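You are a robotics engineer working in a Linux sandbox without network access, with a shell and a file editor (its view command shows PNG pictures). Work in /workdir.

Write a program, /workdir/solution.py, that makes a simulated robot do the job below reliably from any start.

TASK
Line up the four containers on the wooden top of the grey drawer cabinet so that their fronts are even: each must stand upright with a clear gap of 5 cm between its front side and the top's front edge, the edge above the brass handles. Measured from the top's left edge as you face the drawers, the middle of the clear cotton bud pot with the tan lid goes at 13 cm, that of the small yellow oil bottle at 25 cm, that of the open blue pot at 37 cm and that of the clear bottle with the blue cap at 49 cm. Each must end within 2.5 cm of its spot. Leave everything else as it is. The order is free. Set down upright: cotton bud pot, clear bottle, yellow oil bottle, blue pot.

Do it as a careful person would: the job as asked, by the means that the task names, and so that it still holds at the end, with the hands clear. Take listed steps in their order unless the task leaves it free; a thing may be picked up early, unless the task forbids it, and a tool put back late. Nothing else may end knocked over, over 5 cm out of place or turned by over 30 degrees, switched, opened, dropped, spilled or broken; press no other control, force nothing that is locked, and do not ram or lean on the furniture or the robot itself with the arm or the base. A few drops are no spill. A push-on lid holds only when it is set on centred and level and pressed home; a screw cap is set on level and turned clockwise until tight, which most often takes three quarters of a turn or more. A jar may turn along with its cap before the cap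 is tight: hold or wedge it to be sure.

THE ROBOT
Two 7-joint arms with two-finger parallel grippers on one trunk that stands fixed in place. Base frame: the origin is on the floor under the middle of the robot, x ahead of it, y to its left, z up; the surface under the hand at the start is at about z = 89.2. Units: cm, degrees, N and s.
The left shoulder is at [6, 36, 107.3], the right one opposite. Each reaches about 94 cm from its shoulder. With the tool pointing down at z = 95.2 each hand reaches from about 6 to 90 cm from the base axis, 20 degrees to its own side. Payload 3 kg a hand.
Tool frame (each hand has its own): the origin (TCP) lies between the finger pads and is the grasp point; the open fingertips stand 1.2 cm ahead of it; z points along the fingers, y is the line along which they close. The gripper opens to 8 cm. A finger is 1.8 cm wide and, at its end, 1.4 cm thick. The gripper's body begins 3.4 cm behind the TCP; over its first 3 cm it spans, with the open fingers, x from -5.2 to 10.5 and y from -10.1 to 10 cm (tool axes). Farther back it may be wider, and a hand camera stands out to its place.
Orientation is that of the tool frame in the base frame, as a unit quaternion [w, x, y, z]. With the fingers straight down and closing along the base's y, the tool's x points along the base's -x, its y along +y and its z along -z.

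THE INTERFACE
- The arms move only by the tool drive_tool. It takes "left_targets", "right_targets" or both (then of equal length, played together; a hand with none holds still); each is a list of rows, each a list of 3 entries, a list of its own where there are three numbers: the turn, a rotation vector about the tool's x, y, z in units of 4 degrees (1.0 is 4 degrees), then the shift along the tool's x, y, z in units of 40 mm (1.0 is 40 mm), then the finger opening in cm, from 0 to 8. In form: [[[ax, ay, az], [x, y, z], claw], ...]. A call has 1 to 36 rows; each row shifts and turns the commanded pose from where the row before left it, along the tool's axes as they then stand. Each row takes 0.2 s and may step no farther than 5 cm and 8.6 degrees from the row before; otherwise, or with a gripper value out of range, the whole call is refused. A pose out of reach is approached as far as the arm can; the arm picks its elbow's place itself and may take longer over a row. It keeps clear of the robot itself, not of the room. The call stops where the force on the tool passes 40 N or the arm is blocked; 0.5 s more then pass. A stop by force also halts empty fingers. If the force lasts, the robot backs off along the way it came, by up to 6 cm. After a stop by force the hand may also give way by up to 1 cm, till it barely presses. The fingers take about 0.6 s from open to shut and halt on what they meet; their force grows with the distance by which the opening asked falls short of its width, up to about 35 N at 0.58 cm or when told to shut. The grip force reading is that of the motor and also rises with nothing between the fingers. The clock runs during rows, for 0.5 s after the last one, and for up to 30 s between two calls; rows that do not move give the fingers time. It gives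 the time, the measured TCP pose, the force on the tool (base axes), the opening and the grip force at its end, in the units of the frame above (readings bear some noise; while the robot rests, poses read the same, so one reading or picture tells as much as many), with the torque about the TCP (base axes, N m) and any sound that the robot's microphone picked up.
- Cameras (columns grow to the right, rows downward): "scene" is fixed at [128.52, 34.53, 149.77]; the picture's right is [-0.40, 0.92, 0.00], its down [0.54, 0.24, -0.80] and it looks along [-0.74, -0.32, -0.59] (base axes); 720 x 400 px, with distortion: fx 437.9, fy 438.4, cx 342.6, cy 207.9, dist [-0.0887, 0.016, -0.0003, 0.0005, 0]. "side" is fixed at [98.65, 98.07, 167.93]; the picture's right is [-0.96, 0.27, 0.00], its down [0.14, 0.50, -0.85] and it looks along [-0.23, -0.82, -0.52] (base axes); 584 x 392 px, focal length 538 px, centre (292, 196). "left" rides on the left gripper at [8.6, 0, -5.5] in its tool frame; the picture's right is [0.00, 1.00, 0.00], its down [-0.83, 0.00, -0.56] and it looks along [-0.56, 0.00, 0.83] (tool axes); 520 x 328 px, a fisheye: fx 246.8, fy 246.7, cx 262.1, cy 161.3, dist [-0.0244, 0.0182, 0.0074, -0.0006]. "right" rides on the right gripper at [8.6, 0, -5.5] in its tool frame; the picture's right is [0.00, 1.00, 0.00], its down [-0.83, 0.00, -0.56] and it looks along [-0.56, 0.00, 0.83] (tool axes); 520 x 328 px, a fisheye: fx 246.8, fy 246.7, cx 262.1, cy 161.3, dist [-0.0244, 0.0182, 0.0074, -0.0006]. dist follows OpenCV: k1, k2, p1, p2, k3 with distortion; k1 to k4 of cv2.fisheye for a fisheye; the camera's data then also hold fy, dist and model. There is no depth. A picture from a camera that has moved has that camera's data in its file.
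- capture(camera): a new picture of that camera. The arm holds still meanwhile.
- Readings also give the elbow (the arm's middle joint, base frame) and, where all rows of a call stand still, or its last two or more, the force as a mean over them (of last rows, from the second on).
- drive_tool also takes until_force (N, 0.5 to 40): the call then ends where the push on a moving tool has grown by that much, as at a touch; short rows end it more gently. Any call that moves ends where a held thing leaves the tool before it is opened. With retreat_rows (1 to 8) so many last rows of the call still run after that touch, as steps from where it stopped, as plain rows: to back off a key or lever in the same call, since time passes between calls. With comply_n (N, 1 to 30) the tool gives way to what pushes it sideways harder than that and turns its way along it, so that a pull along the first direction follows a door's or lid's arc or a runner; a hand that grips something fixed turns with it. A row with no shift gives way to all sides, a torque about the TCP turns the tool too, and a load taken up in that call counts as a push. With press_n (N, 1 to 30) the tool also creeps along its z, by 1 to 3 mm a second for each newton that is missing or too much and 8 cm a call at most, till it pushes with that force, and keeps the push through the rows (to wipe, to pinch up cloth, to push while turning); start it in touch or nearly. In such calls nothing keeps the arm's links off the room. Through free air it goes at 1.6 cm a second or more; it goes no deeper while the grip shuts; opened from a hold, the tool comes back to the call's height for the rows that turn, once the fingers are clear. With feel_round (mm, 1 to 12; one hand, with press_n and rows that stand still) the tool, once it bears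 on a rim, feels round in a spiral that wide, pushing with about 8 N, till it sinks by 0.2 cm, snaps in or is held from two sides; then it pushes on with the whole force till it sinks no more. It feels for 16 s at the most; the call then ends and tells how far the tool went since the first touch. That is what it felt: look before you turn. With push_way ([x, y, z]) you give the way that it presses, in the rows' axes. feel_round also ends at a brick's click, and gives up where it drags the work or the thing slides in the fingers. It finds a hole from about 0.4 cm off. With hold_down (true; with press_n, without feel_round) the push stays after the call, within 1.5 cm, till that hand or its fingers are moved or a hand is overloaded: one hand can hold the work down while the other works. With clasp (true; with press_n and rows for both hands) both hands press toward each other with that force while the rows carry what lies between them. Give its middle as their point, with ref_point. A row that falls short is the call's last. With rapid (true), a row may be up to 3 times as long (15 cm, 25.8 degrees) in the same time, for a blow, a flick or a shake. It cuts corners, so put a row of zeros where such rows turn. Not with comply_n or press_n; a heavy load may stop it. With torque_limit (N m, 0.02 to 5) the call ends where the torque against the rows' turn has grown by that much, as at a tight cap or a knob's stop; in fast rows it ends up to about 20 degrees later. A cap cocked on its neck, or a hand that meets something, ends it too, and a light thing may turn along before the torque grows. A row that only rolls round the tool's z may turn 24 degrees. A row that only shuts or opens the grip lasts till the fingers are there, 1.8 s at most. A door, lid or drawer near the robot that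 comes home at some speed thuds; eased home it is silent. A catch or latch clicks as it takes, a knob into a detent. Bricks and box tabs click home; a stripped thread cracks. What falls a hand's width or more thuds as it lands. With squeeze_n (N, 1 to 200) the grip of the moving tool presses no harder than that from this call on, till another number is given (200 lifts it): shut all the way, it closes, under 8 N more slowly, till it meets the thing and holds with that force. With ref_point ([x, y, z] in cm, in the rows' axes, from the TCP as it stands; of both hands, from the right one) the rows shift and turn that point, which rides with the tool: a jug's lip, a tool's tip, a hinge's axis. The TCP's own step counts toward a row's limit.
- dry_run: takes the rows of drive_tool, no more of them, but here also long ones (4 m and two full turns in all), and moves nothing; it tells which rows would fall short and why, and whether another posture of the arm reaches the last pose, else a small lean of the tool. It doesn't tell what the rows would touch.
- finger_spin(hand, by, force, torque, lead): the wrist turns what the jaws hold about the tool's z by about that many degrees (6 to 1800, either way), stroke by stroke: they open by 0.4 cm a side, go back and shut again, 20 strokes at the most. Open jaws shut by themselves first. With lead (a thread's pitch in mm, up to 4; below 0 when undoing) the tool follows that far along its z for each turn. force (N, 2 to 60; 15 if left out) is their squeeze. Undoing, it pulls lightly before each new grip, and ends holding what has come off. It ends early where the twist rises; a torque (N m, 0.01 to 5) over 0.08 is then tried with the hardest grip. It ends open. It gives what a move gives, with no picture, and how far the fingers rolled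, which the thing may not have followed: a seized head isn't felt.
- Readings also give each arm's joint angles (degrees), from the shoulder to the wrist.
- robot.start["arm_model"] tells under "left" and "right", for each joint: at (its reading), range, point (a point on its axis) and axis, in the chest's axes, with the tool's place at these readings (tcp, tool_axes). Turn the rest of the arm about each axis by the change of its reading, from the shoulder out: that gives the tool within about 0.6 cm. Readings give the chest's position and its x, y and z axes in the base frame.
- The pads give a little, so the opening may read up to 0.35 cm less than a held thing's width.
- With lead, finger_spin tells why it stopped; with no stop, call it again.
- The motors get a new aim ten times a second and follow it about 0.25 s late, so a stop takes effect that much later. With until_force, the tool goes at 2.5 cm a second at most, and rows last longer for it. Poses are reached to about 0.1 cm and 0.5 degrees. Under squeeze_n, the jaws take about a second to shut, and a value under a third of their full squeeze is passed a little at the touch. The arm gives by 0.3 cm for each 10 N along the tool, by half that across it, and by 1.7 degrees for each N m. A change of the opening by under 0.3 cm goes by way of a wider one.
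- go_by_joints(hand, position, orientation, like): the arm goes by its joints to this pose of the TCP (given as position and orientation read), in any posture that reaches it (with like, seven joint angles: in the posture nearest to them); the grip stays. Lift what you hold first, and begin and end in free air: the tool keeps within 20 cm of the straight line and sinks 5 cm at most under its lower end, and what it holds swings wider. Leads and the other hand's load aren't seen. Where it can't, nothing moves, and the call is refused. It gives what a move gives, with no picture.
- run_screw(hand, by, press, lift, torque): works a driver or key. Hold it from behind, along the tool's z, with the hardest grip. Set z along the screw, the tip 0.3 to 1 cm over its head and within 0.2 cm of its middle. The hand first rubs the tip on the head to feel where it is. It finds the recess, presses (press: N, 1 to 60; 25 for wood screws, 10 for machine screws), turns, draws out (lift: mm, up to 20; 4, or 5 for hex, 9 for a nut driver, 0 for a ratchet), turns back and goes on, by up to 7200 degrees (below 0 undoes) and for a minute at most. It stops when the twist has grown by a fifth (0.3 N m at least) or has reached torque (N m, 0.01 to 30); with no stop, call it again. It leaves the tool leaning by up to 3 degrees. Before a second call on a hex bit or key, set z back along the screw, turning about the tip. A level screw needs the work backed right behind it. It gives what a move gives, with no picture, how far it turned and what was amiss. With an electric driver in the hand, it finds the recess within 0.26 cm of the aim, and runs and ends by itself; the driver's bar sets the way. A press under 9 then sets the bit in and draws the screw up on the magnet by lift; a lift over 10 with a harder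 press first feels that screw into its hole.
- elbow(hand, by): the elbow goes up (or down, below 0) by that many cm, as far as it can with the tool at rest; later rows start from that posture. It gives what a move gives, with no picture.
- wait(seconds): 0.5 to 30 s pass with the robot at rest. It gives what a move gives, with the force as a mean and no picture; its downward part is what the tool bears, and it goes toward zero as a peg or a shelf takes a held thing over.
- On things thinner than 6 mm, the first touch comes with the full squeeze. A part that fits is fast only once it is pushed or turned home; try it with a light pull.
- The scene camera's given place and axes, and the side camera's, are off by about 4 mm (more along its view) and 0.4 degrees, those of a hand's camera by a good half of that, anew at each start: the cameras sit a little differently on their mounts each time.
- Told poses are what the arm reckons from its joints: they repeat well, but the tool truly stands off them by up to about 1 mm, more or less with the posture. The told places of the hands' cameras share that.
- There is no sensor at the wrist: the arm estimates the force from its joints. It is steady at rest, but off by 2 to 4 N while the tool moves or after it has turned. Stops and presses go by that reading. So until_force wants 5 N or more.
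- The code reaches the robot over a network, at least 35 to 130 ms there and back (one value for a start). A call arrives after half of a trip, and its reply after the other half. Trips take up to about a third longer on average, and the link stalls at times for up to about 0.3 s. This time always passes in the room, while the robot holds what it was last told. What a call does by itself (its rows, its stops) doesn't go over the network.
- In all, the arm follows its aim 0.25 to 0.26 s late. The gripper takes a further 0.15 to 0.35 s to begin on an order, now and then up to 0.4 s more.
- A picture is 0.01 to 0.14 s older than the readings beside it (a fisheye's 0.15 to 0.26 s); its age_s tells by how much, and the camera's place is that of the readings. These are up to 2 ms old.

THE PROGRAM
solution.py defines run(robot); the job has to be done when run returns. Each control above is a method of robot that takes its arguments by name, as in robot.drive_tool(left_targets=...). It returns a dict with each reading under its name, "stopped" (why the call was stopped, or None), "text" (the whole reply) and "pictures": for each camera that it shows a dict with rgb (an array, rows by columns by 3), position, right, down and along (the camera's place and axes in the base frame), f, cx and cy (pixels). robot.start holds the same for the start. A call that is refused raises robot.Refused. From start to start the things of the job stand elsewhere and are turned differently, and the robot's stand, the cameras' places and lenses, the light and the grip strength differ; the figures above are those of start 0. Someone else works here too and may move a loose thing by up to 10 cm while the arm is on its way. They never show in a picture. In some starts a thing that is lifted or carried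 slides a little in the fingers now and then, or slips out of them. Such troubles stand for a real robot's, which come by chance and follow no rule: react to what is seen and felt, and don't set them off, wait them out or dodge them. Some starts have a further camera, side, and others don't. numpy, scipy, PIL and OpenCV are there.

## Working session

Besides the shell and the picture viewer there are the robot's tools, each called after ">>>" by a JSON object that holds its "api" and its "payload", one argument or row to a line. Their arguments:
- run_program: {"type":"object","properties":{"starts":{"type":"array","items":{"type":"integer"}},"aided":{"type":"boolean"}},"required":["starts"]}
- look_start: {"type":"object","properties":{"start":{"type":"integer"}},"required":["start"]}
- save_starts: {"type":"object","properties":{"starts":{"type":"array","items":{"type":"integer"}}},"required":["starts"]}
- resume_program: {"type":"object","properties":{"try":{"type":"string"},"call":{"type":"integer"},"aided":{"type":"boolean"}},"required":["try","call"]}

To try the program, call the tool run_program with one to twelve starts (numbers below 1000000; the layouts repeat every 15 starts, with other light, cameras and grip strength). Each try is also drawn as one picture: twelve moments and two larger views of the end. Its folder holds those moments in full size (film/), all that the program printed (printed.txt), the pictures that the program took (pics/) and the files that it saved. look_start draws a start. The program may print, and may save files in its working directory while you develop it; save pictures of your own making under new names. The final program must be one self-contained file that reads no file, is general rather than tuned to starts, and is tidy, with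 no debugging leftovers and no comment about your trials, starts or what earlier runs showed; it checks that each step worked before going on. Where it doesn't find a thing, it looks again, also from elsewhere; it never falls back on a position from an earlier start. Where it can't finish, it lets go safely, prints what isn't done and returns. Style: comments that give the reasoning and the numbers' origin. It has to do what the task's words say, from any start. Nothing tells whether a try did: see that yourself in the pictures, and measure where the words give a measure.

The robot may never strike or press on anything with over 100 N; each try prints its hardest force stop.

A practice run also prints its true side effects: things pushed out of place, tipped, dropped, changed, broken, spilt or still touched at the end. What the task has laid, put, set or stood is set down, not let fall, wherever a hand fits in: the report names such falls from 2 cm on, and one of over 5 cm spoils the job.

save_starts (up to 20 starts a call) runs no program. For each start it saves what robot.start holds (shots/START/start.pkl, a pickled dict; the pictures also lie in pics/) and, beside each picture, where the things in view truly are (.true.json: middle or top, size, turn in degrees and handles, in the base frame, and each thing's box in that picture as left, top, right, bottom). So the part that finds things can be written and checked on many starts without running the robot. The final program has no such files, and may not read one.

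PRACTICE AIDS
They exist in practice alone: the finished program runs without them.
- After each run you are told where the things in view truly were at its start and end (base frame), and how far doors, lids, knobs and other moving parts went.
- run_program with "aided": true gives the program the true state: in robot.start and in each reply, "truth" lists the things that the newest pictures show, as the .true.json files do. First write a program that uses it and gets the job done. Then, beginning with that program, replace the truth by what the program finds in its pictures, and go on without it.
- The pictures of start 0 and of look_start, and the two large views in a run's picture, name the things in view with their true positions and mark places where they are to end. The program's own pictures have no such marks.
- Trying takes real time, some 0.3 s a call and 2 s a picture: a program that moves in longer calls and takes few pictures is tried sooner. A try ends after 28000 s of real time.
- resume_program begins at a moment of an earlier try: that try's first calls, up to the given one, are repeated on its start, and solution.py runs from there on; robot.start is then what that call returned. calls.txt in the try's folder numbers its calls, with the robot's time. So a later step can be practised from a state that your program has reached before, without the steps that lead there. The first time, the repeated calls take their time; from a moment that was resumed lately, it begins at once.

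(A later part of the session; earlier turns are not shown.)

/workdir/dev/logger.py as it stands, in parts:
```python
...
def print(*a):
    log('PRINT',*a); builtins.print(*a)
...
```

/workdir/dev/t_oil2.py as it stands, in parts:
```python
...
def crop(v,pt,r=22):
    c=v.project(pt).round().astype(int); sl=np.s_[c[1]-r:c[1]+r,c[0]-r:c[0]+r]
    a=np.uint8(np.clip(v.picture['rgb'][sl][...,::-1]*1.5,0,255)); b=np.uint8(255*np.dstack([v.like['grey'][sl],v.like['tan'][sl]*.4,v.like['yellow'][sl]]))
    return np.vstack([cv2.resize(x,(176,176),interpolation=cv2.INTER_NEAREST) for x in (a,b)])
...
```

View /workdir/runs/025_start312/film.png

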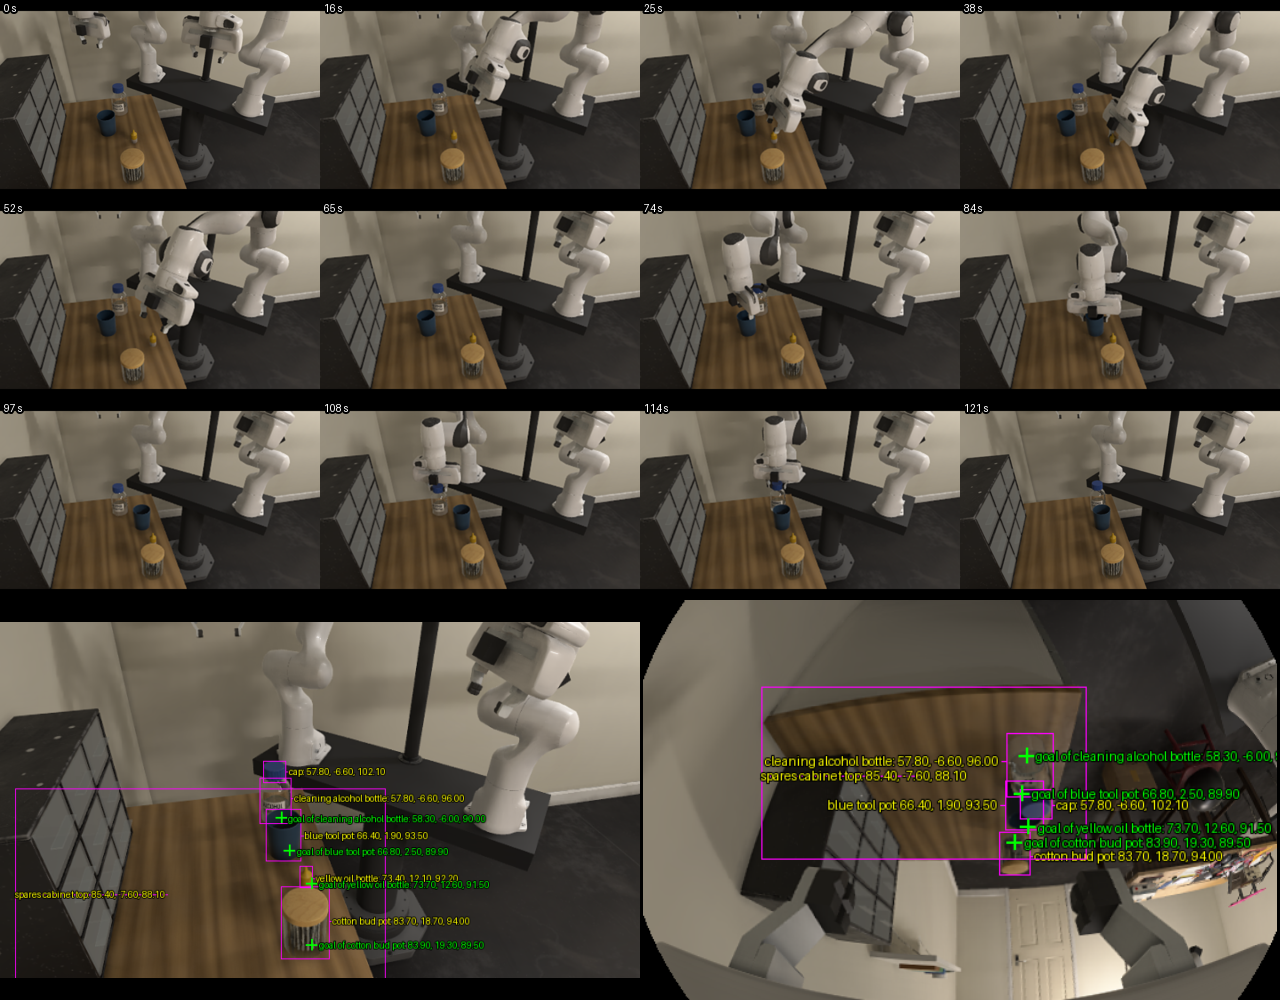

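>>> {"api": "run_program", "payload": {
  "starts": [7350,21488,48611,90214,133333,250012,377777,512345,640021,987657]
}}

```text
start 7350: the program ran to its end; ended at 160 s after 99 calls; force stops 0; side effects: none; picture: runs/026_start7350/film.png
truly, at the start (base frame, cm): cotton bud pot middle [93.8, 15.2, 93.9], turned 41.0 degrees; spares cabinet top middle [85.4, -7.6, 88.1], turned -45.0 degrees; cleaning alcohol bottle middle [67.4, -2.0, 96.0], turned 176.0 degrees; yellow oil bottle middle [77.4, 2.7, 92.2], turned 101.0 degrees; blue tool pot middle [80.0, -5.3, 93.5], turned -157.0 degrees; cap middle [67.4, -2.0, 102.1], turned 176.0 degrees; top right parts cabinet drawer middle [90.8, -31.2, 112.5], slid to 0.0 (shut 0.0, open 12.5)
truly, at the end (base frame, cm): cotton bud pot middle [83.8, 18.7, 93.9], turned 41.0 degrees; spares cabinet top middle [85.4, -7.6, 88.1], turned -45.0 degrees; cleaning alcohol bottle middle [58.1, -6.4, 96.0], turned 176.0 degrees; yellow oil bottle middle [73.7, 12.0, 92.2], turned 131.0 degrees; blue tool pot middle [66.7, 2.0, 93.5], turned 168.0 degrees; cap middle [58.1, -6.4, 102.1], turned 176.0 degrees
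truly, parts that move: top right parts cabinet drawer slides from 0 (shut) to 125 (open) mm: 0 at the start, 0 to 0 on the way, 0 at the end; top spares cabinet drawer slides from 0 (shut) to 475 (open) mm: 0 at the start, 0 to 0 on the way, 0 at the end; middle right parts cabinet drawer slides from 0 (shut) to 125 (open) mm: 0 at the start, 0 to 0 on the way, 0 at the end; top middle parts cabinet drawer slides from 0 (shut) to 125 (open) mm: 0 at the start, 0 to 0 on the way, 0 at the end; middle middle parts cabinet drawer slides from 0 (shut) to 125 (open) mm: 0 at the start, 0 to 0 on the way, 0 at the end; bottom right parts cabinet drawer slides from 0 (shut) to 125 (open) mm: 0 at the start, 0 to 0 on the way, 0 at the end; bottom middle parts cabinet drawer slides from 0 (shut) to 125 (open) mm: 0 at the start, 0 to 0 on the way, 0 at the end; top left parts cabinet drawer slides from 0 (shut) to 125 (open) mm: 0 at the start, 0 to 0 on the way, 0 at the end
All four containers stand on their spots.

start 21488: the program ran to its end; ended at 209 s after 144 calls; force stops 0; side effects: none; picture: runs/026_start21488/film.png
truly, at the start (base frame, cm): cotton bud pot middle [87.8, 2.8, 93.9], turned 20.0 degrees; spares cabinet top middle [81.9, -11.2, 88.1], turned -45.0 degrees; cleaning alcohol bottle middle [64.8, -3.5, 96.0], turned 55.0 degrees; yellow oil bottle middle [81.0, -4.5, 92.2], turned -159.0 degrees; blue tool pot middle [79.1, -14.3, 93.5], turned 115.0 degrees; cap middle [64.8, -3.5, 102.1], turned 55.0 degrees; top right parts cabinet drawer middle [87.2, -34.8, 112.5], slid to 0.0 (shut 0.0, open 12.5); middle right parts cabinet drawer middle [87.2, -34.8, 102.7], slid to 0.0 (shut 0.0, open 12.5)
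truly, at the end (base frame, cm): cotton bud pot middle [79.8, 15.5, 93.9], turned 20.0 degrees; spares cabinet top middle [81.9, -11.2, 88.1], turned -45.0 degrees; cleaning alcohol bottle middle [54.0, -10.2, 96.0], turned 51.0 degrees; yellow oil bottle middle [69.6, 8.7, 92.2], turned -114.0 degrees; blue tool pot middle [62.9, -1.4, 93.5], turned 141.0 degrees; cap middle [54.0, -10.2, 102.1], turned 51.0 degrees
truly, parts that move: top right parts cabinet drawer slides from 0 (shut) to 125 (open) mm: 0 at the start, 0 to 0 on the way, 0 at the end; middle right parts cabinet drawer slides from 0 (shut) to 125 (open) mm: 0 at the start, 0 to 0 on the way, 0 at the end; top spares cabinet drawer slides from 0 (shut) to 475 (open) mm: 0 at the start, 0 to 0 on the way, 0 at the end; middle middle parts cabinet drawer slides from 0 (shut) to 125 (open) mm: 0 at the start, 0 to 0 on the way, 0 at the end; top middle parts cabinet drawer slides from 0 (shut) to 125 (open) mm: 0 at the start, 0 to 0 on the way, 0 at the end; bottom right parts cabinet drawer slides from 0 (shut) to 125 (open) mm: 0 at the start, 0 to 0 on the way, 0 at the end; bottom middle parts cabinet drawer slides from 0 (shut) to 125 (open) mm: 0 at the start, 0 to 0 on the way, 0 at the end; middle left parts cabinet drawer slides from 0 (shut) to 125 (open) mm: 0 at the start, 0 to 0 on the way, 0 at the end
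The blue pot: it slid in the fingers. Looking again.
All four containers stand on their spots.

start 48611: the program ran to its end; ended at 165 s after 104 calls; force stops 0; side effects: none; picture: runs/026_start48611/film.png
truly, at the start (base frame, cm): cotton bud pot middle [92.3, 15.5, 93.9], turned -156.0 degrees; spares cabinet top middle [78.3, -7.6, 88.1], turned -45.0 degrees; cleaning alcohol bottle middle [59.9, -3.5, 96.0], turned -2.0 degrees; yellow oil bottle middle [82.0, 4.7, 92.2], turned -6.0 degrees; blue tool pot middle [74.5, -10.1, 93.5], turned 13.0 degrees; cap middle [59.9, -3.5, 102.1], turned -2.0 degrees; top right parts cabinet drawer middle [83.7, -31.3, 112.5], slid to 0.0 (shut 0.0, open 12.5); middle right parts cabinet drawer middle [83.7, -31.3, 102.7], slid to 0.0 (shut 0.0, open 12.5); top middle parts cabinet drawer middle [92.8, -22.1, 112.5], slid to 0.0 (shut 0.0, open 12.5); bottom right parts cabinet drawer middle [83.7, -31.3, 93.0], slid to 0.0 (shut 0.0, open 12.5); middle middle parts cabinet drawer middle [92.8, -22.1, 102.7], slid to 0.0 (shut 0.0, open 12.5); bottom middle parts cabinet drawer middle [92.8, -22.1, 93.0], slid to 0.0 (shut 0.0, open 12.5)
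truly, at the end (base frame, cm): cotton bud pot middle [76.3, 19.3, 93.9], turned -157.0 degrees; spares cabinet top middle [78.3, -7.6, 88.1], turned -45.0 degrees; cleaning alcohol bottle middle [50.7, -6.0, 96.0], turned -2.0 degrees; yellow oil bottle middle [66.2, 12.5, 92.2], turned -11.0 degrees; blue tool pot middle [59.4, 2.5, 93.5], turned 22.0 degrees; cap middle [50.7, -6.0, 102.1], turned -2.0 degrees; top right parts cabinet drawer middle [83.7, -31.3, 112.5], slid to 0.0 (shut 0.0, open 12.5)
truly, parts that move: top right parts cabinet drawer slides from 0 (shut) to 125 (open) mm: 0 at the start, 0 to 0 on the way, 0 at the end; middle right parts cabinet drawer slides from 0 (shut) to 125 (open) mm: 0 at the start, 0 to 0 on the way, 0 at the end; top middle parts cabinet drawer slides from 0 (shut) to 125 (open) mm: 0 at the start, 0 to 0 on the way, 0 at the end; bottom right parts cabinet drawer slides from 0 (shut) to 125 (open) mm: 0 at the start, 0 to 0 on the way, 0 at the end; middle middle parts cabinet drawer slides from 0 (shut) to 125 (open) mm: 0 at the start, 0 to 0 on the way, 0 at the end; bottom middle parts cabinet drawer slides from 0 (shut) to 125 (open) mm: 0 at the start, 0 to 0 on the way, 0 at the end; top spares cabinet drawer slides from 0 (shut) to 475 (open) mm: 0 at the start, 0 to 0 on the way, 0 at the end; top left parts cabinet drawer slides from 0 (shut) to 125 (open) mm: 0 at the start, 0 to 0 on the way, 0 at the end
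All four containers stand on their spots.

start 90214: the program ran to its end; ended at 136 s after 98 calls; force stops 0; side effects: none; picture: runs/026_start90214/film.png
truly, at the start (base frame, cm): cotton bud pot middle [86.6, 15.4, 93.9], turned -26.0 degrees; spares cabinet top middle [78.4, -7.6, 88.1], turned -45.0 degrees; cleaning alcohol bottle middle [57.1, -0.8, 96.0], turned -173.0 degrees; yellow oil bottle middle [73.7, 6.0, 92.2], turned -138.0 degrees; blue tool pot middle [70.4, -11.1, 93.5], turned 140.0 degrees; cap middle [57.1, -0.8, 102.1], turned -173.0 degrees; top right parts cabinet drawer middle [83.7, -31.2, 112.5], slid to 0.0 (shut 0.0, open 12.5); middle right parts cabinet drawer middle [83.7, -31.2, 102.7], slid to 0.0 (shut 0.0, open 12.5); top middle parts cabinet drawer middle [92.9, -22.1, 112.5], slid to 0.0 (shut 0.0, open 12.5); bottom right parts cabinet drawer middle [83.7, -31.2, 93.0], slid to 0.0 (shut 0.0, open 12.5); middle middle parts cabinet drawer middle [92.9, -22.1, 102.7], slid to 0.0 (shut 0.0, open 12.5); bottom middle parts cabinet drawer middle [92.9, -22.1, 93.0], slid to 0.0 (shut 0.0, open 12.5); top spares cabinet drawer middle [72.5, -1.7, 77.9], slid to 0.0 (shut 0.0, open 47.5)
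truly, at the end (base frame, cm): cotton bud pot middle [76.5, 19.0, 93.9], turned -26.0 degrees; spares cabinet top middle [78.4, -7.6, 88.1], turned -45.0 degrees; cleaning alcohol bottle middle [50.6, -6.2, 96.0], turned -173.0 degrees; yellow oil bottle middle [66.3, 12.3, 92.2], turned -139.0 degrees; blue tool pot middle [59.3, 2.1, 93.5], turned 89.0 degrees; cap middle [50.6, -6.2, 102.1], turned -173.0 degrees; top right parts cabinet drawer middle [83.7, -31.2, 112.5], slid to 0.0 (shut 0.0, open 12.5)
truly, parts that move: top right parts cabinet drawer slides from 0 (shut) to 125 (open) mm: 0 at the start, 0 to 0 on the way, 0 at the end; middle right parts cabinet drawer slides from 0 (shut) to 125 (open) mm: 0 at the start, 0 to 0 on the way, 0 at the end; top middle parts cabinet drawer slides from 0 (shut) to 125 (open) mm: 0 at the start, 0 to 0 on the way, 0 at the end; bottom right parts cabinet drawer slides from 0 (shut) to 125 (open) mm: 0 at the start, 0 to 0 on the way, 0 at the end; middle middle parts cabinet drawer slides from 0 (shut) to 125 (open) mm: 0 at the start, 0 to 0 on the way, 0 at the end; bottom middle parts cabinet drawer slides from 0 (shut) to 125 (open) mm: 0 at the start, 0 to 0 on the way, 0 at the end; top spares cabinet drawer slides from 0 (shut) to 475 (open) mm: 0 at the start, 0 to 0 on the way, 0 at the end; second spares cabinet drawer slides from 0 (shut) to 475 (open) mm: 0 at the start, 0 to 0 on the way, 0 at the end
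All four containers stand on their spots.

start 133333: the program ran to its end; ended at 184 s after 121 calls; force stops 0; side effects: none; picture: runs/026_start133333/film.png
truly, at the start (base frame, cm): cotton bud pot middle [83.9, 15.7, 93.9], turned 151.0 degrees; spares cabinet top middle [78.4, -7.6, 88.1], turned -45.0 degrees; cleaning alcohol bottle middle [58.3, -16.9, 96.0], turned 162.0 degrees; yellow oil bottle middle [78.1, 0.6, 92.2], turned 30.0 degrees; blue tool pot middle [74.4, -10.2, 93.5], turned 92.0 degrees; cap middle [58.3, -16.9, 102.1], turned 162.0 degrees; top right parts cabinet drawer middle [83.7, -31.2, 112.5], slid to 0.0 (shut 0.0, open 12.5); middle right parts cabinet drawer middle [83.7, -31.2, 102.7], slid to 0.0 (shut 0.0, open 12.5); bottom right parts cabinet drawer middle [83.7, -31.2, 93.0], slid to 0.0 (shut 0.0, open 12.5); top middle parts cabinet drawer middle [92.9, -22.1, 112.5], slid to 0.0 (shut 0.0, open 12.5); middle middle parts cabinet drawer middle [92.9, -22.1, 102.7], slid to 0.0 (shut 0.0, open 12.5); bottom middle parts cabinet drawer middle [92.9, -22.1, 93.0], slid to 0.0 (shut 0.0, open 12.5); top left parts cabinet drawer middle [102.0, -13.0, 112.5], slid to 0.0 (shut 0.0, open 12.5)
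truly, at the end (base frame, cm): cotton bud pot middle [76.7, 19.1, 93.9], turned 151.0 degrees; spares cabinet top middle [78.4, -7.6, 88.1], turned -45.0 degrees; cleaning alcohol bottle middle [50.9, -6.1, 96.0], turned 162.0 degrees; yellow oil bottle middle [66.3, 12.4, 92.2], turned 71.0 degrees; blue tool pot middle [59.5, 2.2, 93.5], turned 97.0 degrees; cap middle [50.9, -6.1, 102.1], turned 162.0 degrees; top right parts cabinet drawer middle [83.7, -31.2, 112.5], slid to 0.0 (shut 0.0, open 12.5)
truly, parts that move: top right parts cabinet drawer slides from 0 (shut) to 125 (open) mm: 0 at the start, 0 to 0 on the way, 0 at the end; middle right parts cabinet drawer slides from 0 (shut) to 125 (open) mm: 0 at the start, 0 to 0 on the way, 0 at the end; bottom right parts cabinet drawer slides from 0 (shut) to 125 (open) mm: 0 at the start, 0 to 0 on the way, 0 at the end; top middle parts cabinet drawer slides from 0 (shut) to 125 (open) mm: 0 at the start, 0 to 0 on the way, 0 at the end; middle middle parts cabinet drawer slides from 0 (shut) to 125 (open) mm: 0 at the start, 0 to 0 on the way, 0 at the end; bottom middle parts cabinet drawer slides from 0 (shut) to 125 (open) mm: 0 at the start, 0 to 0 on the way, 0 at the end; top left parts cabinet drawer slides from 0 (shut) to 125 (open) mm: 0 at the start, 0 to 0 on the way, 0 at the end; top spares cabinet drawer slides from 0 (shut) to 475 (open) mm: 0 at the start, 0 to 0 on the way, 0 at the end
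The yellow oil bottle: it slid in the fingers. Looking again.
All four containers stand on their spots.

start 250012: the program ran to its end; ended at 148 s after 105 calls; force stops 0; side effects: none; picture: runs/026_start250012/film.png
truly, at the start (base frame, cm): cotton bud pot middle [72.1, 7.8, 93.9], turned -67.0 degrees; spares cabinet top middle [81.9, -11.1, 88.1], turned -45.0 degrees; cleaning alcohol bottle middle [56.4, -21.5, 96.0], turned -178.0 degrees; yellow oil bottle middle [78.7, -4.0, 92.2], turned -28.0 degrees; blue tool pot middle [74.5, -10.9, 93.5], turned 154.0 degrees; cap middle [56.4, -21.5, 102.1], turned -178.0 degrees; top right parts cabinet drawer middle [87.3, -34.8, 112.5], slid to 0.0 (shut 0.0, open 12.5); middle right parts cabinet drawer middle [87.3, -34.8, 102.7], slid to 0.0 (shut 0.0, open 12.5)
truly, at the end (base frame, cm): cotton bud pot middle [80.3, 15.4, 93.9], turned -67.0 degrees; spares cabinet top middle [81.9, -11.1, 88.1], turned -45.0 degrees; cleaning alcohol bottle middle [54.8, -9.8, 96.0], turned -177.0 degrees; yellow oil bottle middle [70.3, 8.8, 92.2], turned 38.0 degrees; blue tool pot middle [63.4, -1.2, 93.5], turned 153.0 degrees; cap middle [54.8, -9.8, 102.1], turned -177.0 degrees
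truly, parts that move: top right parts cabinet drawer slides from 0 (shut) to 125 (open) mm: 0 at the start, 0 to 0 on the way, 0 at the end; middle right parts cabinet drawer slides from 0 (shut) to 125 (open) mm: 0 at the start, 0 to 0 on the way, 0 at the end; top spares cabinet drawer slides from 0 (shut) to 475 (open) mm: 0 at the start, 0 to 0 on the way, 0 at the end; top middle parts cabinet drawer slides from 0 (shut) to 125 (open) mm: 0 at the start, 0 to 0 on the way, 0 at the end; middle middle parts cabinet drawer slides from 0 (shut) to 125 (open) mm: 0 at the start, 0 to 0 on the way, 0 at the end; top left parts cabinet drawer slides from 0 (shut) to 125 (open) mm: 0 at the start, 0 to 0 on the way, 0 at the end; middle left parts cabinet drawer slides from 0 (shut) to 125 (open) mm: 0 at the start, 0 to 0 on the way, 0 at the end; second spares cabinet drawer slides from 0 (shut) to 475 (open) mm: 0 at the start, 0 to 0 on the way, 0 at the end
All four containers stand on their spots.

start 377777: the program ran to its end; ended at 150 s after 104 calls; force stops 0; side effects: none; picture: runs/026_start377777/film.png
truly, at the start (base frame, cm): cotton bud pot middle [85.7, -3.5, 93.9], turned -50.0 degrees; spares cabinet top middle [81.9, -11.2, 88.1], turned -45.0 degrees; cleaning alcohol bottle middle [58.5, -19.2, 96.0], turned 51.0 degrees; yellow oil bottle middle [74.0, 2.3, 92.2], turned -118.0 degrees; blue tool pot middle [76.1, -20.1, 93.5], turned 8.0 degrees; cap middle [58.5, -19.2, 102.1], turned 51.0 degrees; top right parts cabinet drawer middle [87.2, -34.8, 112.5], slid to 0.0 (shut 0.0, open 12.5); middle right parts cabinet drawer middle [87.2, -34.8, 102.7], slid to 0.0 (shut 0.0, open 12.5); bottom right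 parts cabinet drawer middle [87.2, -34.8, 93.0], slid to 0.0 (shut 0.0, open 12.5); top middle parts cabinet drawer middle [96.4, -25.7, 112.5], slid to 0.0 (shut 0.0, open 12.5); middle middle parts cabinet drawer middle [96.4, -25.7, 102.7], slid to 0.0 (shut 0.0, open 12.5)
truly, at the end (base frame, cm): cotton bud pot middle [80.4, 15.6, 93.9], turned -45.0 degrees; spares cabinet top middle [81.9, -11.2, 88.1], turned -45.0 degrees; cleaning alcohol bottle middle [54.6, -9.4, 96.0], turned 51.0 degrees; yellow oil bottle middle [69.9, 9.1, 92.2], turned -119.0 degrees; blue tool pot middle [63.4, -1.0, 93.5], turned 39.0 degrees; cap middle [54.6, -9.4, 102.1], turned 51.0 degrees
truly, parts that move: top right parts cabinet drawer slides from 0 (shut) to 125 (open) mm: 0 at the start, 0 to 0 on the way, 0 at the end; middle right parts cabinet drawer slides from 0 (shut) to 125 (open) mm: 0 at the start, 0 to 0 on the way, 0 at the end; bottom right parts cabinet drawer slides from 0 (shut) to 125 (open) mm: 0 at the start, 0 to 0 on the way, 0 at the end; top middle parts cabinet drawer slides from 0 (shut) to 125 (open) mm: 0 at the start, 0 to 0 on the way, 0 at the end; middle middle parts cabinet drawer slides from 0 (shut) to 125 (open) mm: 0 at the start, 0 to 0 on the way, 0 at the end; top spares cabinet drawer slides from 0 (shut) to 475 (open) mm: 0 at the start, 0 to 0 on the way, 0 at the end; top left parts cabinet drawer slides from 0 (shut) to 125 (open) mm: 0 at the start, 0 to 0 on the way, 0 at the end; middle left parts cabinet drawer slides from 0 (shut) to 125 (open) mm: 0 at the start, 0 to 0 on the way, 0 at the end
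All four containers stand on their spots.

start 512345: the program ran to its end; ended at 151 s after 110 calls; force stops 0; side effects: none; picture: runs/026_start512345/film.png
truly, at the start (base frame, cm): cotton bud pot middle [77.4, 10.0, 93.9], turned -64.0 degrees; spares cabinet top middle [74.8, -4.1, 88.1], turned -45.0 degrees; cleaning alcohol bottle middle [49.4, -11.7, 96.0], turned -165.0 degrees; yellow oil bottle middle [67.0, 8.1, 92.2], turned 86.0 degrees; blue tool pot middle [69.4, -6.6, 93.5], turned -159.0 degrees; cap middle [49.4, -11.7, 102.1], turned -165.0 degrees; top right parts cabinet drawer middle [80.2, -27.7, 112.5], slid to 0.0 (shut 0.0, open 12.5); middle right parts cabinet drawer middle [80.2, -27.7, 102.7], slid to 0.0 (shut 0.0, open 12.5); top middle parts cabinet drawer middle [89.3, -18.6, 112.5], slid to 0.0 (shut 0.0, open 12.5); bottom right parts cabinet drawer middle [80.2, -27.7, 93.0], slid to 0.0 (shut 0.0, open 12.5); middle middle parts cabinet drawer middle [89.3, -18.6, 102.7], slid to 0.0 (shut 0.0, open 12.5)
truly, at the end (base frame, cm): cotton bud pot middle [73.5, 22.9, 93.9], turned -63.0 degrees; spares cabinet top middle [74.8, -4.1, 88.1], turned -45.0 degrees; cleaning alcohol bottle middle [47.8, -2.5, 96.0], turned -165.0 degrees; yellow oil bottle middle [63.5, 16.2, 92.2], turned 86.0 degrees; blue tool pot middle [56.4, 6.0, 93.5], turned 165.0 degrees; cap middle [47.8, -2.5, 102.1], turned -165.0 degrees; top right parts cabinet drawer middle [80.2, -27.7, 112.5], slid to 0.0 (shut 0.0, open 12.5); middle right parts cabinet drawer middle [80.2, -27.7, 102.7], slid to 0.0 (shut 0.0, open 12.5)
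truly, parts that move: top right parts cabinet drawer slides from 0 (shut) to 125 (open) mm: 0 at the start, 0 to 0 on the way, 0 at the end; middle right parts cabinet drawer slides from 0 (shut) to 125 (open) mm: 0 at the start, 0 to 0 on the way, 0 at the end; top middle parts cabinet drawer slides from 0 (shut) to 125 (open) mm: 0 at the start, 0 to 0 on the way, 0 at the end; bottom right parts cabinet drawer slides from 0 (shut) to 125 (open) mm: 0 at the start, 0 to 0 on the way, 0 at the end; middle middle parts cabinet drawer slides from 0 (shut) to 125 (open) mm: 0 at the start, 0 to 0 on the way, 0 at the end; top spares cabinet drawer slides from 0 (shut) to 475 (open) mm: 0 at the start, 0 to 0 on the way, 0 at the end; top left parts cabinet drawer slides from 0 (shut) to 125 (open) mm: 0 at the start, 0 to 0 on the way, 0 at the end; middle left parts cabinet drawer slides from 0 (shut) to 125 (open) mm: 0 at the start, 0 to 0 on the way, 0 at the end
The blue pot: it is not where it was. Looking again.
All four containers stand on their spots.

start 640021: the program ran to its end; ended at 143 s after 101 calls; force stops 0; side effects: none; picture: runs/026_start640021/film.png
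truly, at the start (base frame, cm): cotton bud pot middle [89.7, 10.7, 93.9], turned -136.0 degrees; spares cabinet top middle [78.3, -7.6, 88.1], turned -45.0 degrees; cleaning alcohol bottle middle [57.8, -16.5, 96.0], turned 5.0 degrees; yellow oil bottle middle [80.0, 5.7, 92.2], turned -160.0 degrees; blue tool pot middle [72.7, -13.6, 93.5], turned 18.0 degrees; cap middle [57.8, -16.5, 102.1], turned 5.0 degrees; top right parts cabinet drawer middle [83.7, -31.3, 112.5], slid to 0.0 (shut 0.0, open 12.5); middle right parts cabinet drawer middle [83.7, -31.3, 102.7], slid to 0.0 (shut 0.0, open 12.5); bottom right parts cabinet drawer middle [83.7, -31.3, 93.0], slid to 0.0 (shut 0.0, open 12.5); top middle parts cabinet drawer middle [92.8, -22.1, 112.5], slid to 0.0 (shut 0.0, open 12.5); middle middle parts cabinet drawer middle [92.8, -22.1, 102.7], slid to 0.0 (shut 0.0, open 12.5); bottom middle parts cabinet drawer middle [92.8, -22.1, 93.0], slid to 0.0 (shut 0.0, open 12.5)
truly, at the end (base frame, cm): cotton bud pot middle [76.5, 19.4, 93.9], turned -136.0 degrees; spares cabinet top middle [78.3, -7.6, 88.1], turned -45.0 degrees; cleaning alcohol bottle middle [50.7, -6.2, 96.0], turned 5.0 degrees; yellow oil bottle middle [66.4, 12.5, 92.2], turned -165.0 degrees; blue tool pot middle [59.6, 2.4, 93.5], turned 38.0 degrees; cap middle [50.7, -6.2, 102.1], turned 5.0 degrees; top right parts cabinet drawer middle [83.7, -31.3, 112.5], slid to 0.0 (shut 0.0, open 12.5)
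truly, parts that move: top right parts cabinet drawer slides from 0 (shut) to 125 (open) mm: 0 at the start, 0 to 0 on the way, 0 at the end; middle right parts cabinet drawer slides from 0 (shut) to 125 (open) mm: 0 at the start, 0 to 0 on the way, 0 at the end; bottom right parts cabinet drawer slides from 0 (shut) to 125 (open) mm: 0 at the start, 0 to 0 on the way, 0 at the end; top middle parts cabinet drawer slides from 0 (shut) to 125 (open) mm: 0 at the start, 0 to 0 on the way, 0 at the end; middle middle parts cabinet drawer slides from 0 (shut) to 125 (open) mm: 0 at the start, 0 to 0 on the way, 0 at the end; bottom middle parts cabinet drawer slides from 0 (shut) to 125 (open) mm: 0 at the start, 0 to 0 on the way, 0 at the end; top spares cabinet drawer slides from 0 (shut) to 475 (open) mm: 0 at the start, 0 to 0 on the way, 0 at the end; top left parts cabinet drawer slides from 0 (shut) to 125 (open) mm: 0 at the start, 0 to 0 on the way, 0 at the end
All four containers stand on their spots.

start 987657: the program ran to its end; ended at 130 s after 89 calls; force stops 0; side effects: none; picture: runs/026_start987657/film.png
truly, at the start (base frame, cm): cotton bud pot middle [88.9, 14.6, 93.9], turned 148.0 degrees; spares cabinet top middle [85.4, -7.6, 88.1], turned -45.0 degrees; cleaning alcohol bottle middle [64.3, -12.1, 96.0], turned 114.0 degrees; yellow oil bottle middle [76.0, 5.0, 92.2], turned -93.0 degrees; blue tool pot middle [77.3, -7.6, 93.5], turned -142.0 degrees; cap middle [64.3, -12.1, 102.1], turned 114.0 degrees; top right parts cabinet drawer middle [90.8, -31.3, 112.5], slid to 0.0 (shut 0.0, open 12.5); middle right parts cabinet drawer middle [90.8, -31.3, 102.7], slid to 0.0 (shut 0.0, open 12.5); bottom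 right parts cabinet drawer middle [90.8, -31.3, 93.0], slid to 0.0 (shut 0.0, open 12.5)
truly, at the end (base frame, cm): cotton bud pot middle [84.0, 19.4, 93.9], turned 148.0 degrees; spares cabinet top middle [85.4, -7.6, 88.1], turned -45.0 degrees; cleaning alcohol bottle middle [58.4, -5.8, 96.0], turned 114.0 degrees; yellow oil bottle middle [74.2, 12.4, 92.2], turned -89.0 degrees; blue tool pot middle [66.8, 2.5, 93.5], turned -87.0 degrees; cap middle [58.4, -5.8, 102.1], turned 114.0 degrees
truly, parts that move: top right parts cabinet drawer slides from 0 (shut) to 125 (open) mm: 0 at the start, 0 to 0 on the way, 0 at the end; middle right parts cabinet drawer slides from 0 (shut) to 125 (open) mm: 0 at the start, 0 to 0 on the way, 0 at the end; bottom right parts cabinet drawer slides from 0 (shut) to 125 (open) mm: 0 at the start, 0 to 0 on the way, 0 at the end; top spares cabinet drawer slides from 0 (shut) to 475 (open) mm: 0 at the start, 0 to 0 on the way, 0 at the end; top middle parts cabinet drawer slides from 0 (shut) to 125 (open) mm: 0 at the start, 0 to 0 on the way, 0 at the end; middle middle parts cabinet drawer slides from 0 (shut) to 125 (open) mm: 0 at the start, 0 to 0 on the way, 0 at the end; second spares cabinet drawer slides from 0 (shut) to 475 (open) mm: 0 at the start, 0 to 0 on the way, 0 at the end; bottom middle parts cabinet drawer slides from 0 (shut) to 125 (open) mm: 0 at the start, 0 to 0 on the way, 0 at the end
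All four containers stand on their spots.
```

```bash
cd /workdir && python3 - <<'E'
import numpy as np
D={7350:[(85.4,-7.6),(83.8,18.7),(58.1,-6.4),(73.7,12.0),(66.7,2.0)],
21488:[(81.9,-11.2),(79.8,15.5),(54.0,-10.2),(69.6,8.7),(62.9,-1.4)],
48611:[(78.3,-7.6),(76.3,19.3),(50.7,-6.0),(66.2,12.5),(59.4,2.5)],
90214:[(78.4,-7.6),(76.5,19.0),(50.6,-6.2),(66.3,12.3),(59.3,2.1)],
133333:[(78.4,-7.6),(76.7,19.1),(50.9,-6.1),(66.3,12.4),(59.5,2.2)],
250012:[(81.9,-11.1),(80.3,15.4),(54.8,-9.8),(70.3,8.8),(63.4,-1.2)],
377777:[(81.9,-11.2),(80.4,15.6),(54.6,-9.4),(69.9,9.1),(63.4,-1.0)],
512345:[(74.8,-4.1),(73.5,22.9),(47.8,-2.5),(63.5,16.2),(56.4,6.0)],
640021:[(78.3,-7.6),(76.5,19.4),(50.7,-6.2),(66.4,12.5),(59.6,2.4)],
987657:[(85.4,-7.6),(84.0,19.4),(58.4,-5.8),(74.2,12.4),(66.8,2.5)]}
G=np.array([(-1.5,26.9),(-27.1,1.6),(-11.7,20.2),(-18.6,10.1)])
for s,d in D.items():
    d=np.array(d); print(s,np.linalg.norm(d[1:]-d[0]-G,axis=1).round(2))
E
md5sum solution.py runs/026_start987657/solution.py; cat runs/02[456]_*/printed.txt | sort | uniq -c; tail -9 solution.py; grep -nE "pickle|open\(|truth|KNOCK" solution.py
```

```text
7350 [0.61 0.45 0.6  0.51]
21488 [0.63 1.   0.67 0.5 ]
48611 [0.5  0.5  0.41 0.3 ]
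90214 [0.5  0.73 0.5  0.64]
133333 [0.28 0.41 0.45 0.42]
250012 [0.41 0.3  0.32 0.22]
377777 [0.1  0.28 0.32 0.14]
512345 [0.22 0.1  0.41 0.2 ]
640021 [0.32 0.54 0.22 0.14]
987657 [0.14 0.22 0.54 0.  ]
9f93bd2cb43035cbd4a026c198ad1dce  solution.py
9f93bd2cb43035cbd4a026c198ad1dce  runs/026_start987657/solution.py
     25 All four containers stand on their spots.
      2 The blue pot: it is not where it was. Looking again.
      2 The blue pot: it slid in the fingers. Looking again.
      4 The cotton bud pot: it is not where it was. Looking again.
      1 The yellow oil bottle: it slid in the fingers. Looking again.


def run(robot):
    job = Job(robot)
    try:
        job.line_up()
    except (Setback, robot.Refused) as reason:
        print(f"Stopped: {reason}.")
    job.report()
```

View /workdir/runs/026_start21488/film.png

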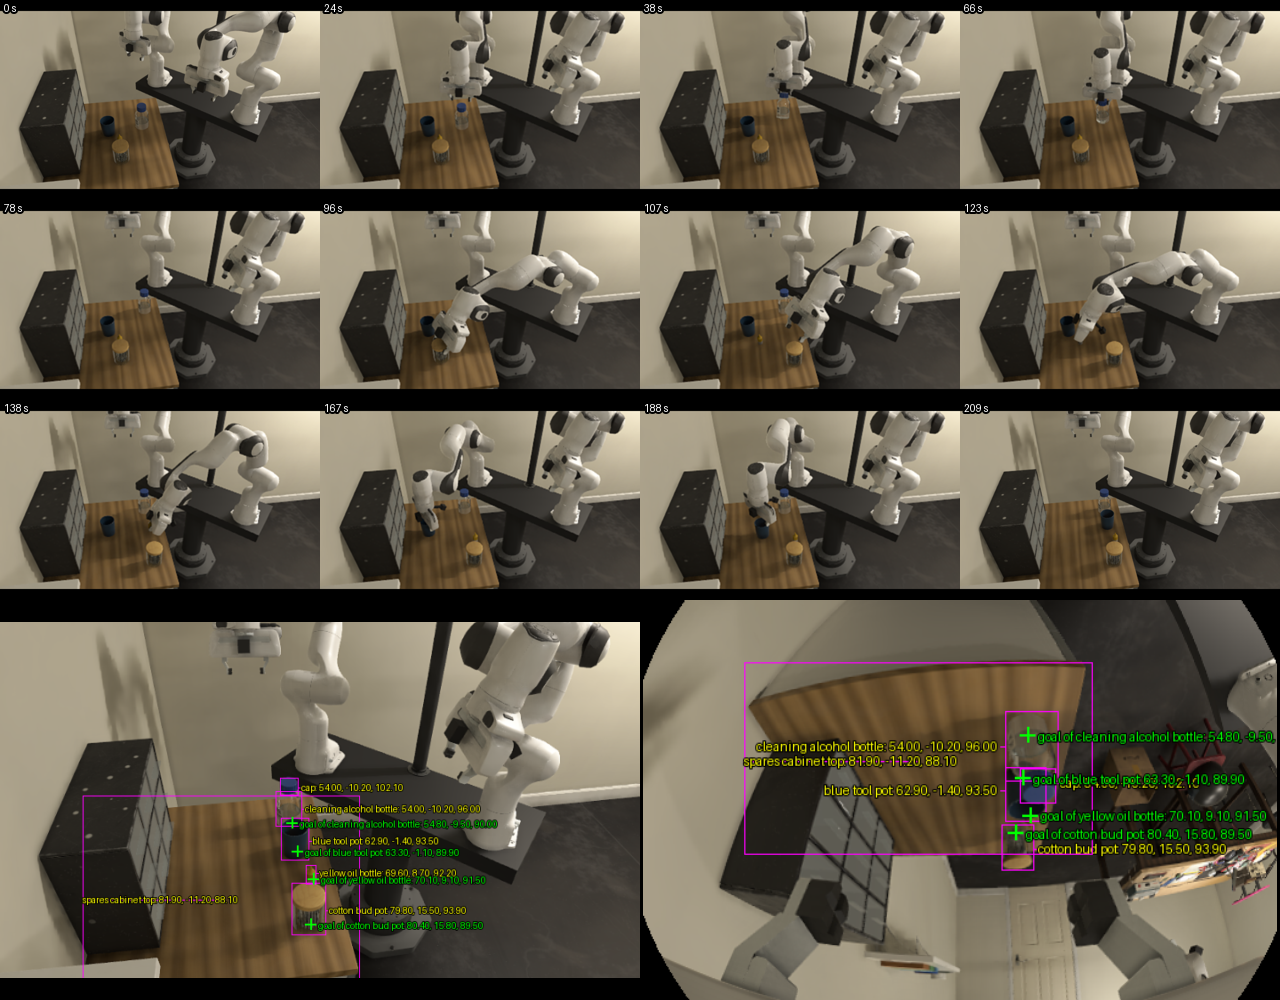

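```bash
cd /workdir/runs/026_start21488 && head -52 calls.txt | paste - - - - ; python3 - <<'E'
from PIL import Image, ImageDraw
import glob,os
L=sorted(glob.glob('pics/*_left.png'))[2:10]
im=Image.new('RGB',(4*390,2*246))
for k,f in enumerate(L):
    t=Image.open(f).convert('RGB').crop((200,20,460,184)).resize((390,246),Image.LANCZOS); ImageDraw.Draw(t).text((4,4),os.path.basename(f),fill='yellow'); im.paste(t,(k%4*390,k//4*246))
im.save('/workdir/dev/chk21488.png')
E
```

```text
1 2.4 s drive_tool	2 4.6 s drive_tool	3 4.7 s capture	4 4.9 s capture
5 5.3 s capture	6 5.3 s capture	7 23.7 s drive_tool	8 23.8 s capture
9 23.8 s capture	10 24.0 s dry_run	11 25.3 s drive_tool	12 25.4 s capture
13 25.4 s capture	14 28.3 s drive_tool	15 31.3 s drive_tool	16 32.7 s drive_tool
17 32.7 s capture	18 32.8 s capture	19 35.5 s drive_tool	20 35.6 s capture
21 35.6 s capture	22 37.9 s drive_tool	23 39.1 s drive_tool	24 40.7 s drive_tool
25 42.2 s drive_tool	26 43.2 s drive_tool	27 45.9 s drive_tool	28 46.0 s capture
29 46.0 s capture	30 58.2 s drive_tool	31 58.3 s capture	32 58.3 s capture
33 58.5 s dry_run	34 59.8 s drive_tool	35 59.8 s capture	36 59.9 s capture
37 63.0 s drive_tool	38 65.9 s drive_tool	39 67.3 s drive_tool	40 67.3 s capture
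41 67.4 s capture	42 69.9 s drive_tool	43 71.2 s drive_tool	44 72.8 s drive_tool
45 74.4 s drive_tool	46 75.4 s drive_tool	47 77.9 s drive_tool	48 78.0 s capture
49 78.1 s capture	50 82.3 s drive_tool	51 82.3 s capture	52 82.4 s capture
```

View /workdir/dev/chk21488.png

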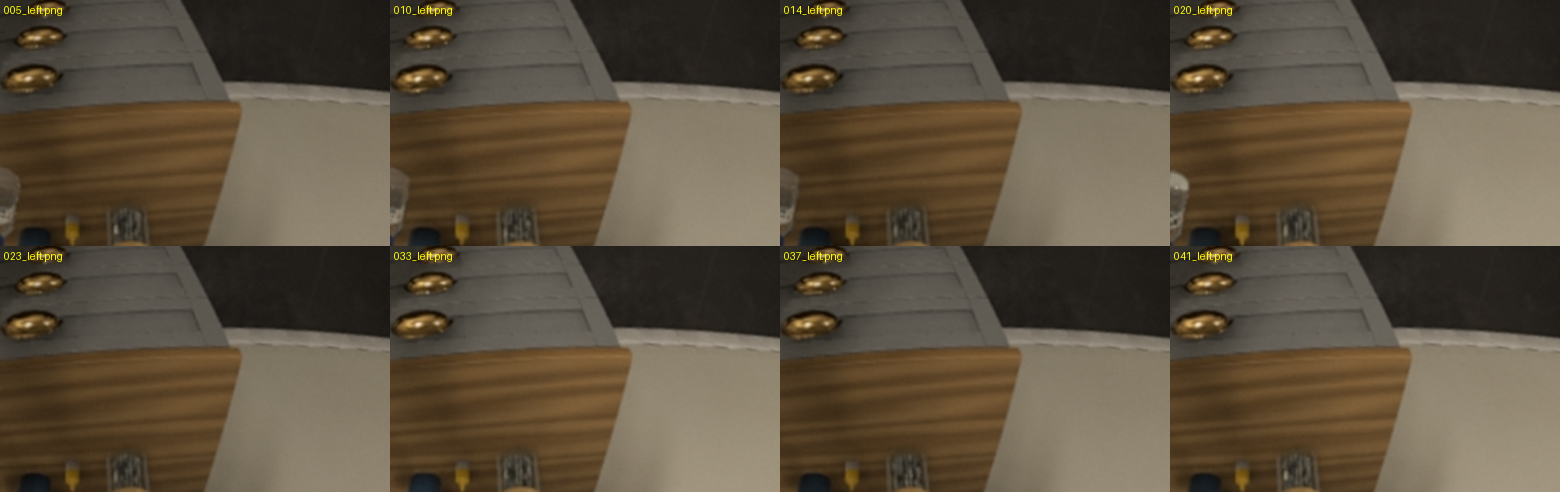

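```bash
cd /workdir/runs/026_start21488 && ls pics/*_left.png | head -16 | tr '\n' ' '; python3 - <<'E'
from PIL import Image, ImageDraw
import glob,os
A=sorted(glob.glob('pics/*_left.png')); L=[A[2],A[7],A[11]]
im=Image.new('RGB',(3*520,328))
for k,f in enumerate(L):
    t=Image.open(f).convert('RGB'); ImageDraw.Draw(t).text((4,4),os.path.basename(f),fill='yellow'); im.paste(t,(k*520,0))
im.save('/workdir/dev/chk21488b.png')
E
```

```text
pics/000_left.png pics/003_left.png pics/005_left.png pics/010_left.png pics/014_left.png pics/020_left.png pics/023_left.png pics/033_left.png pics/037_left.png pics/041_left.png pics/047_left.png pics/057_left.png pics/061_left.png pics/066_left.png pics/072_left.png pics/075_left.png 
```

View /workdir/dev/chk21488b.png

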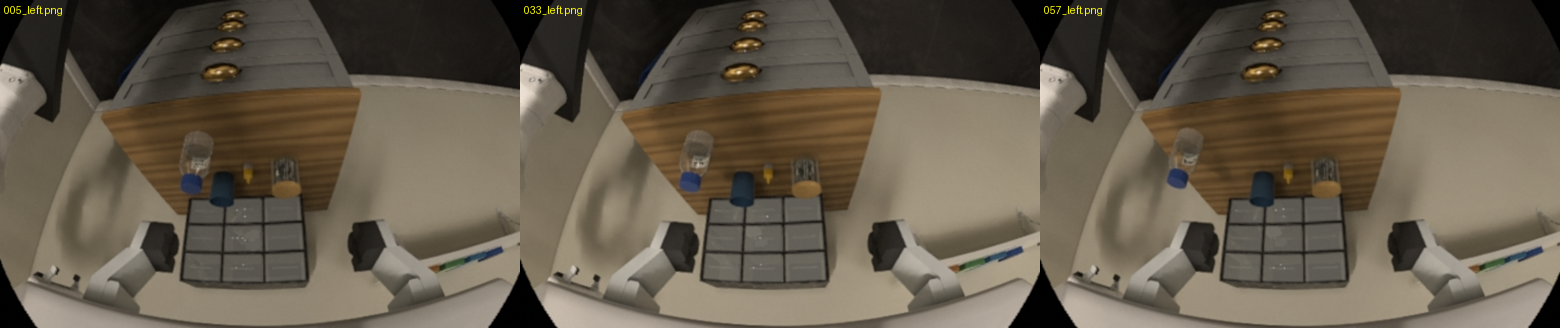

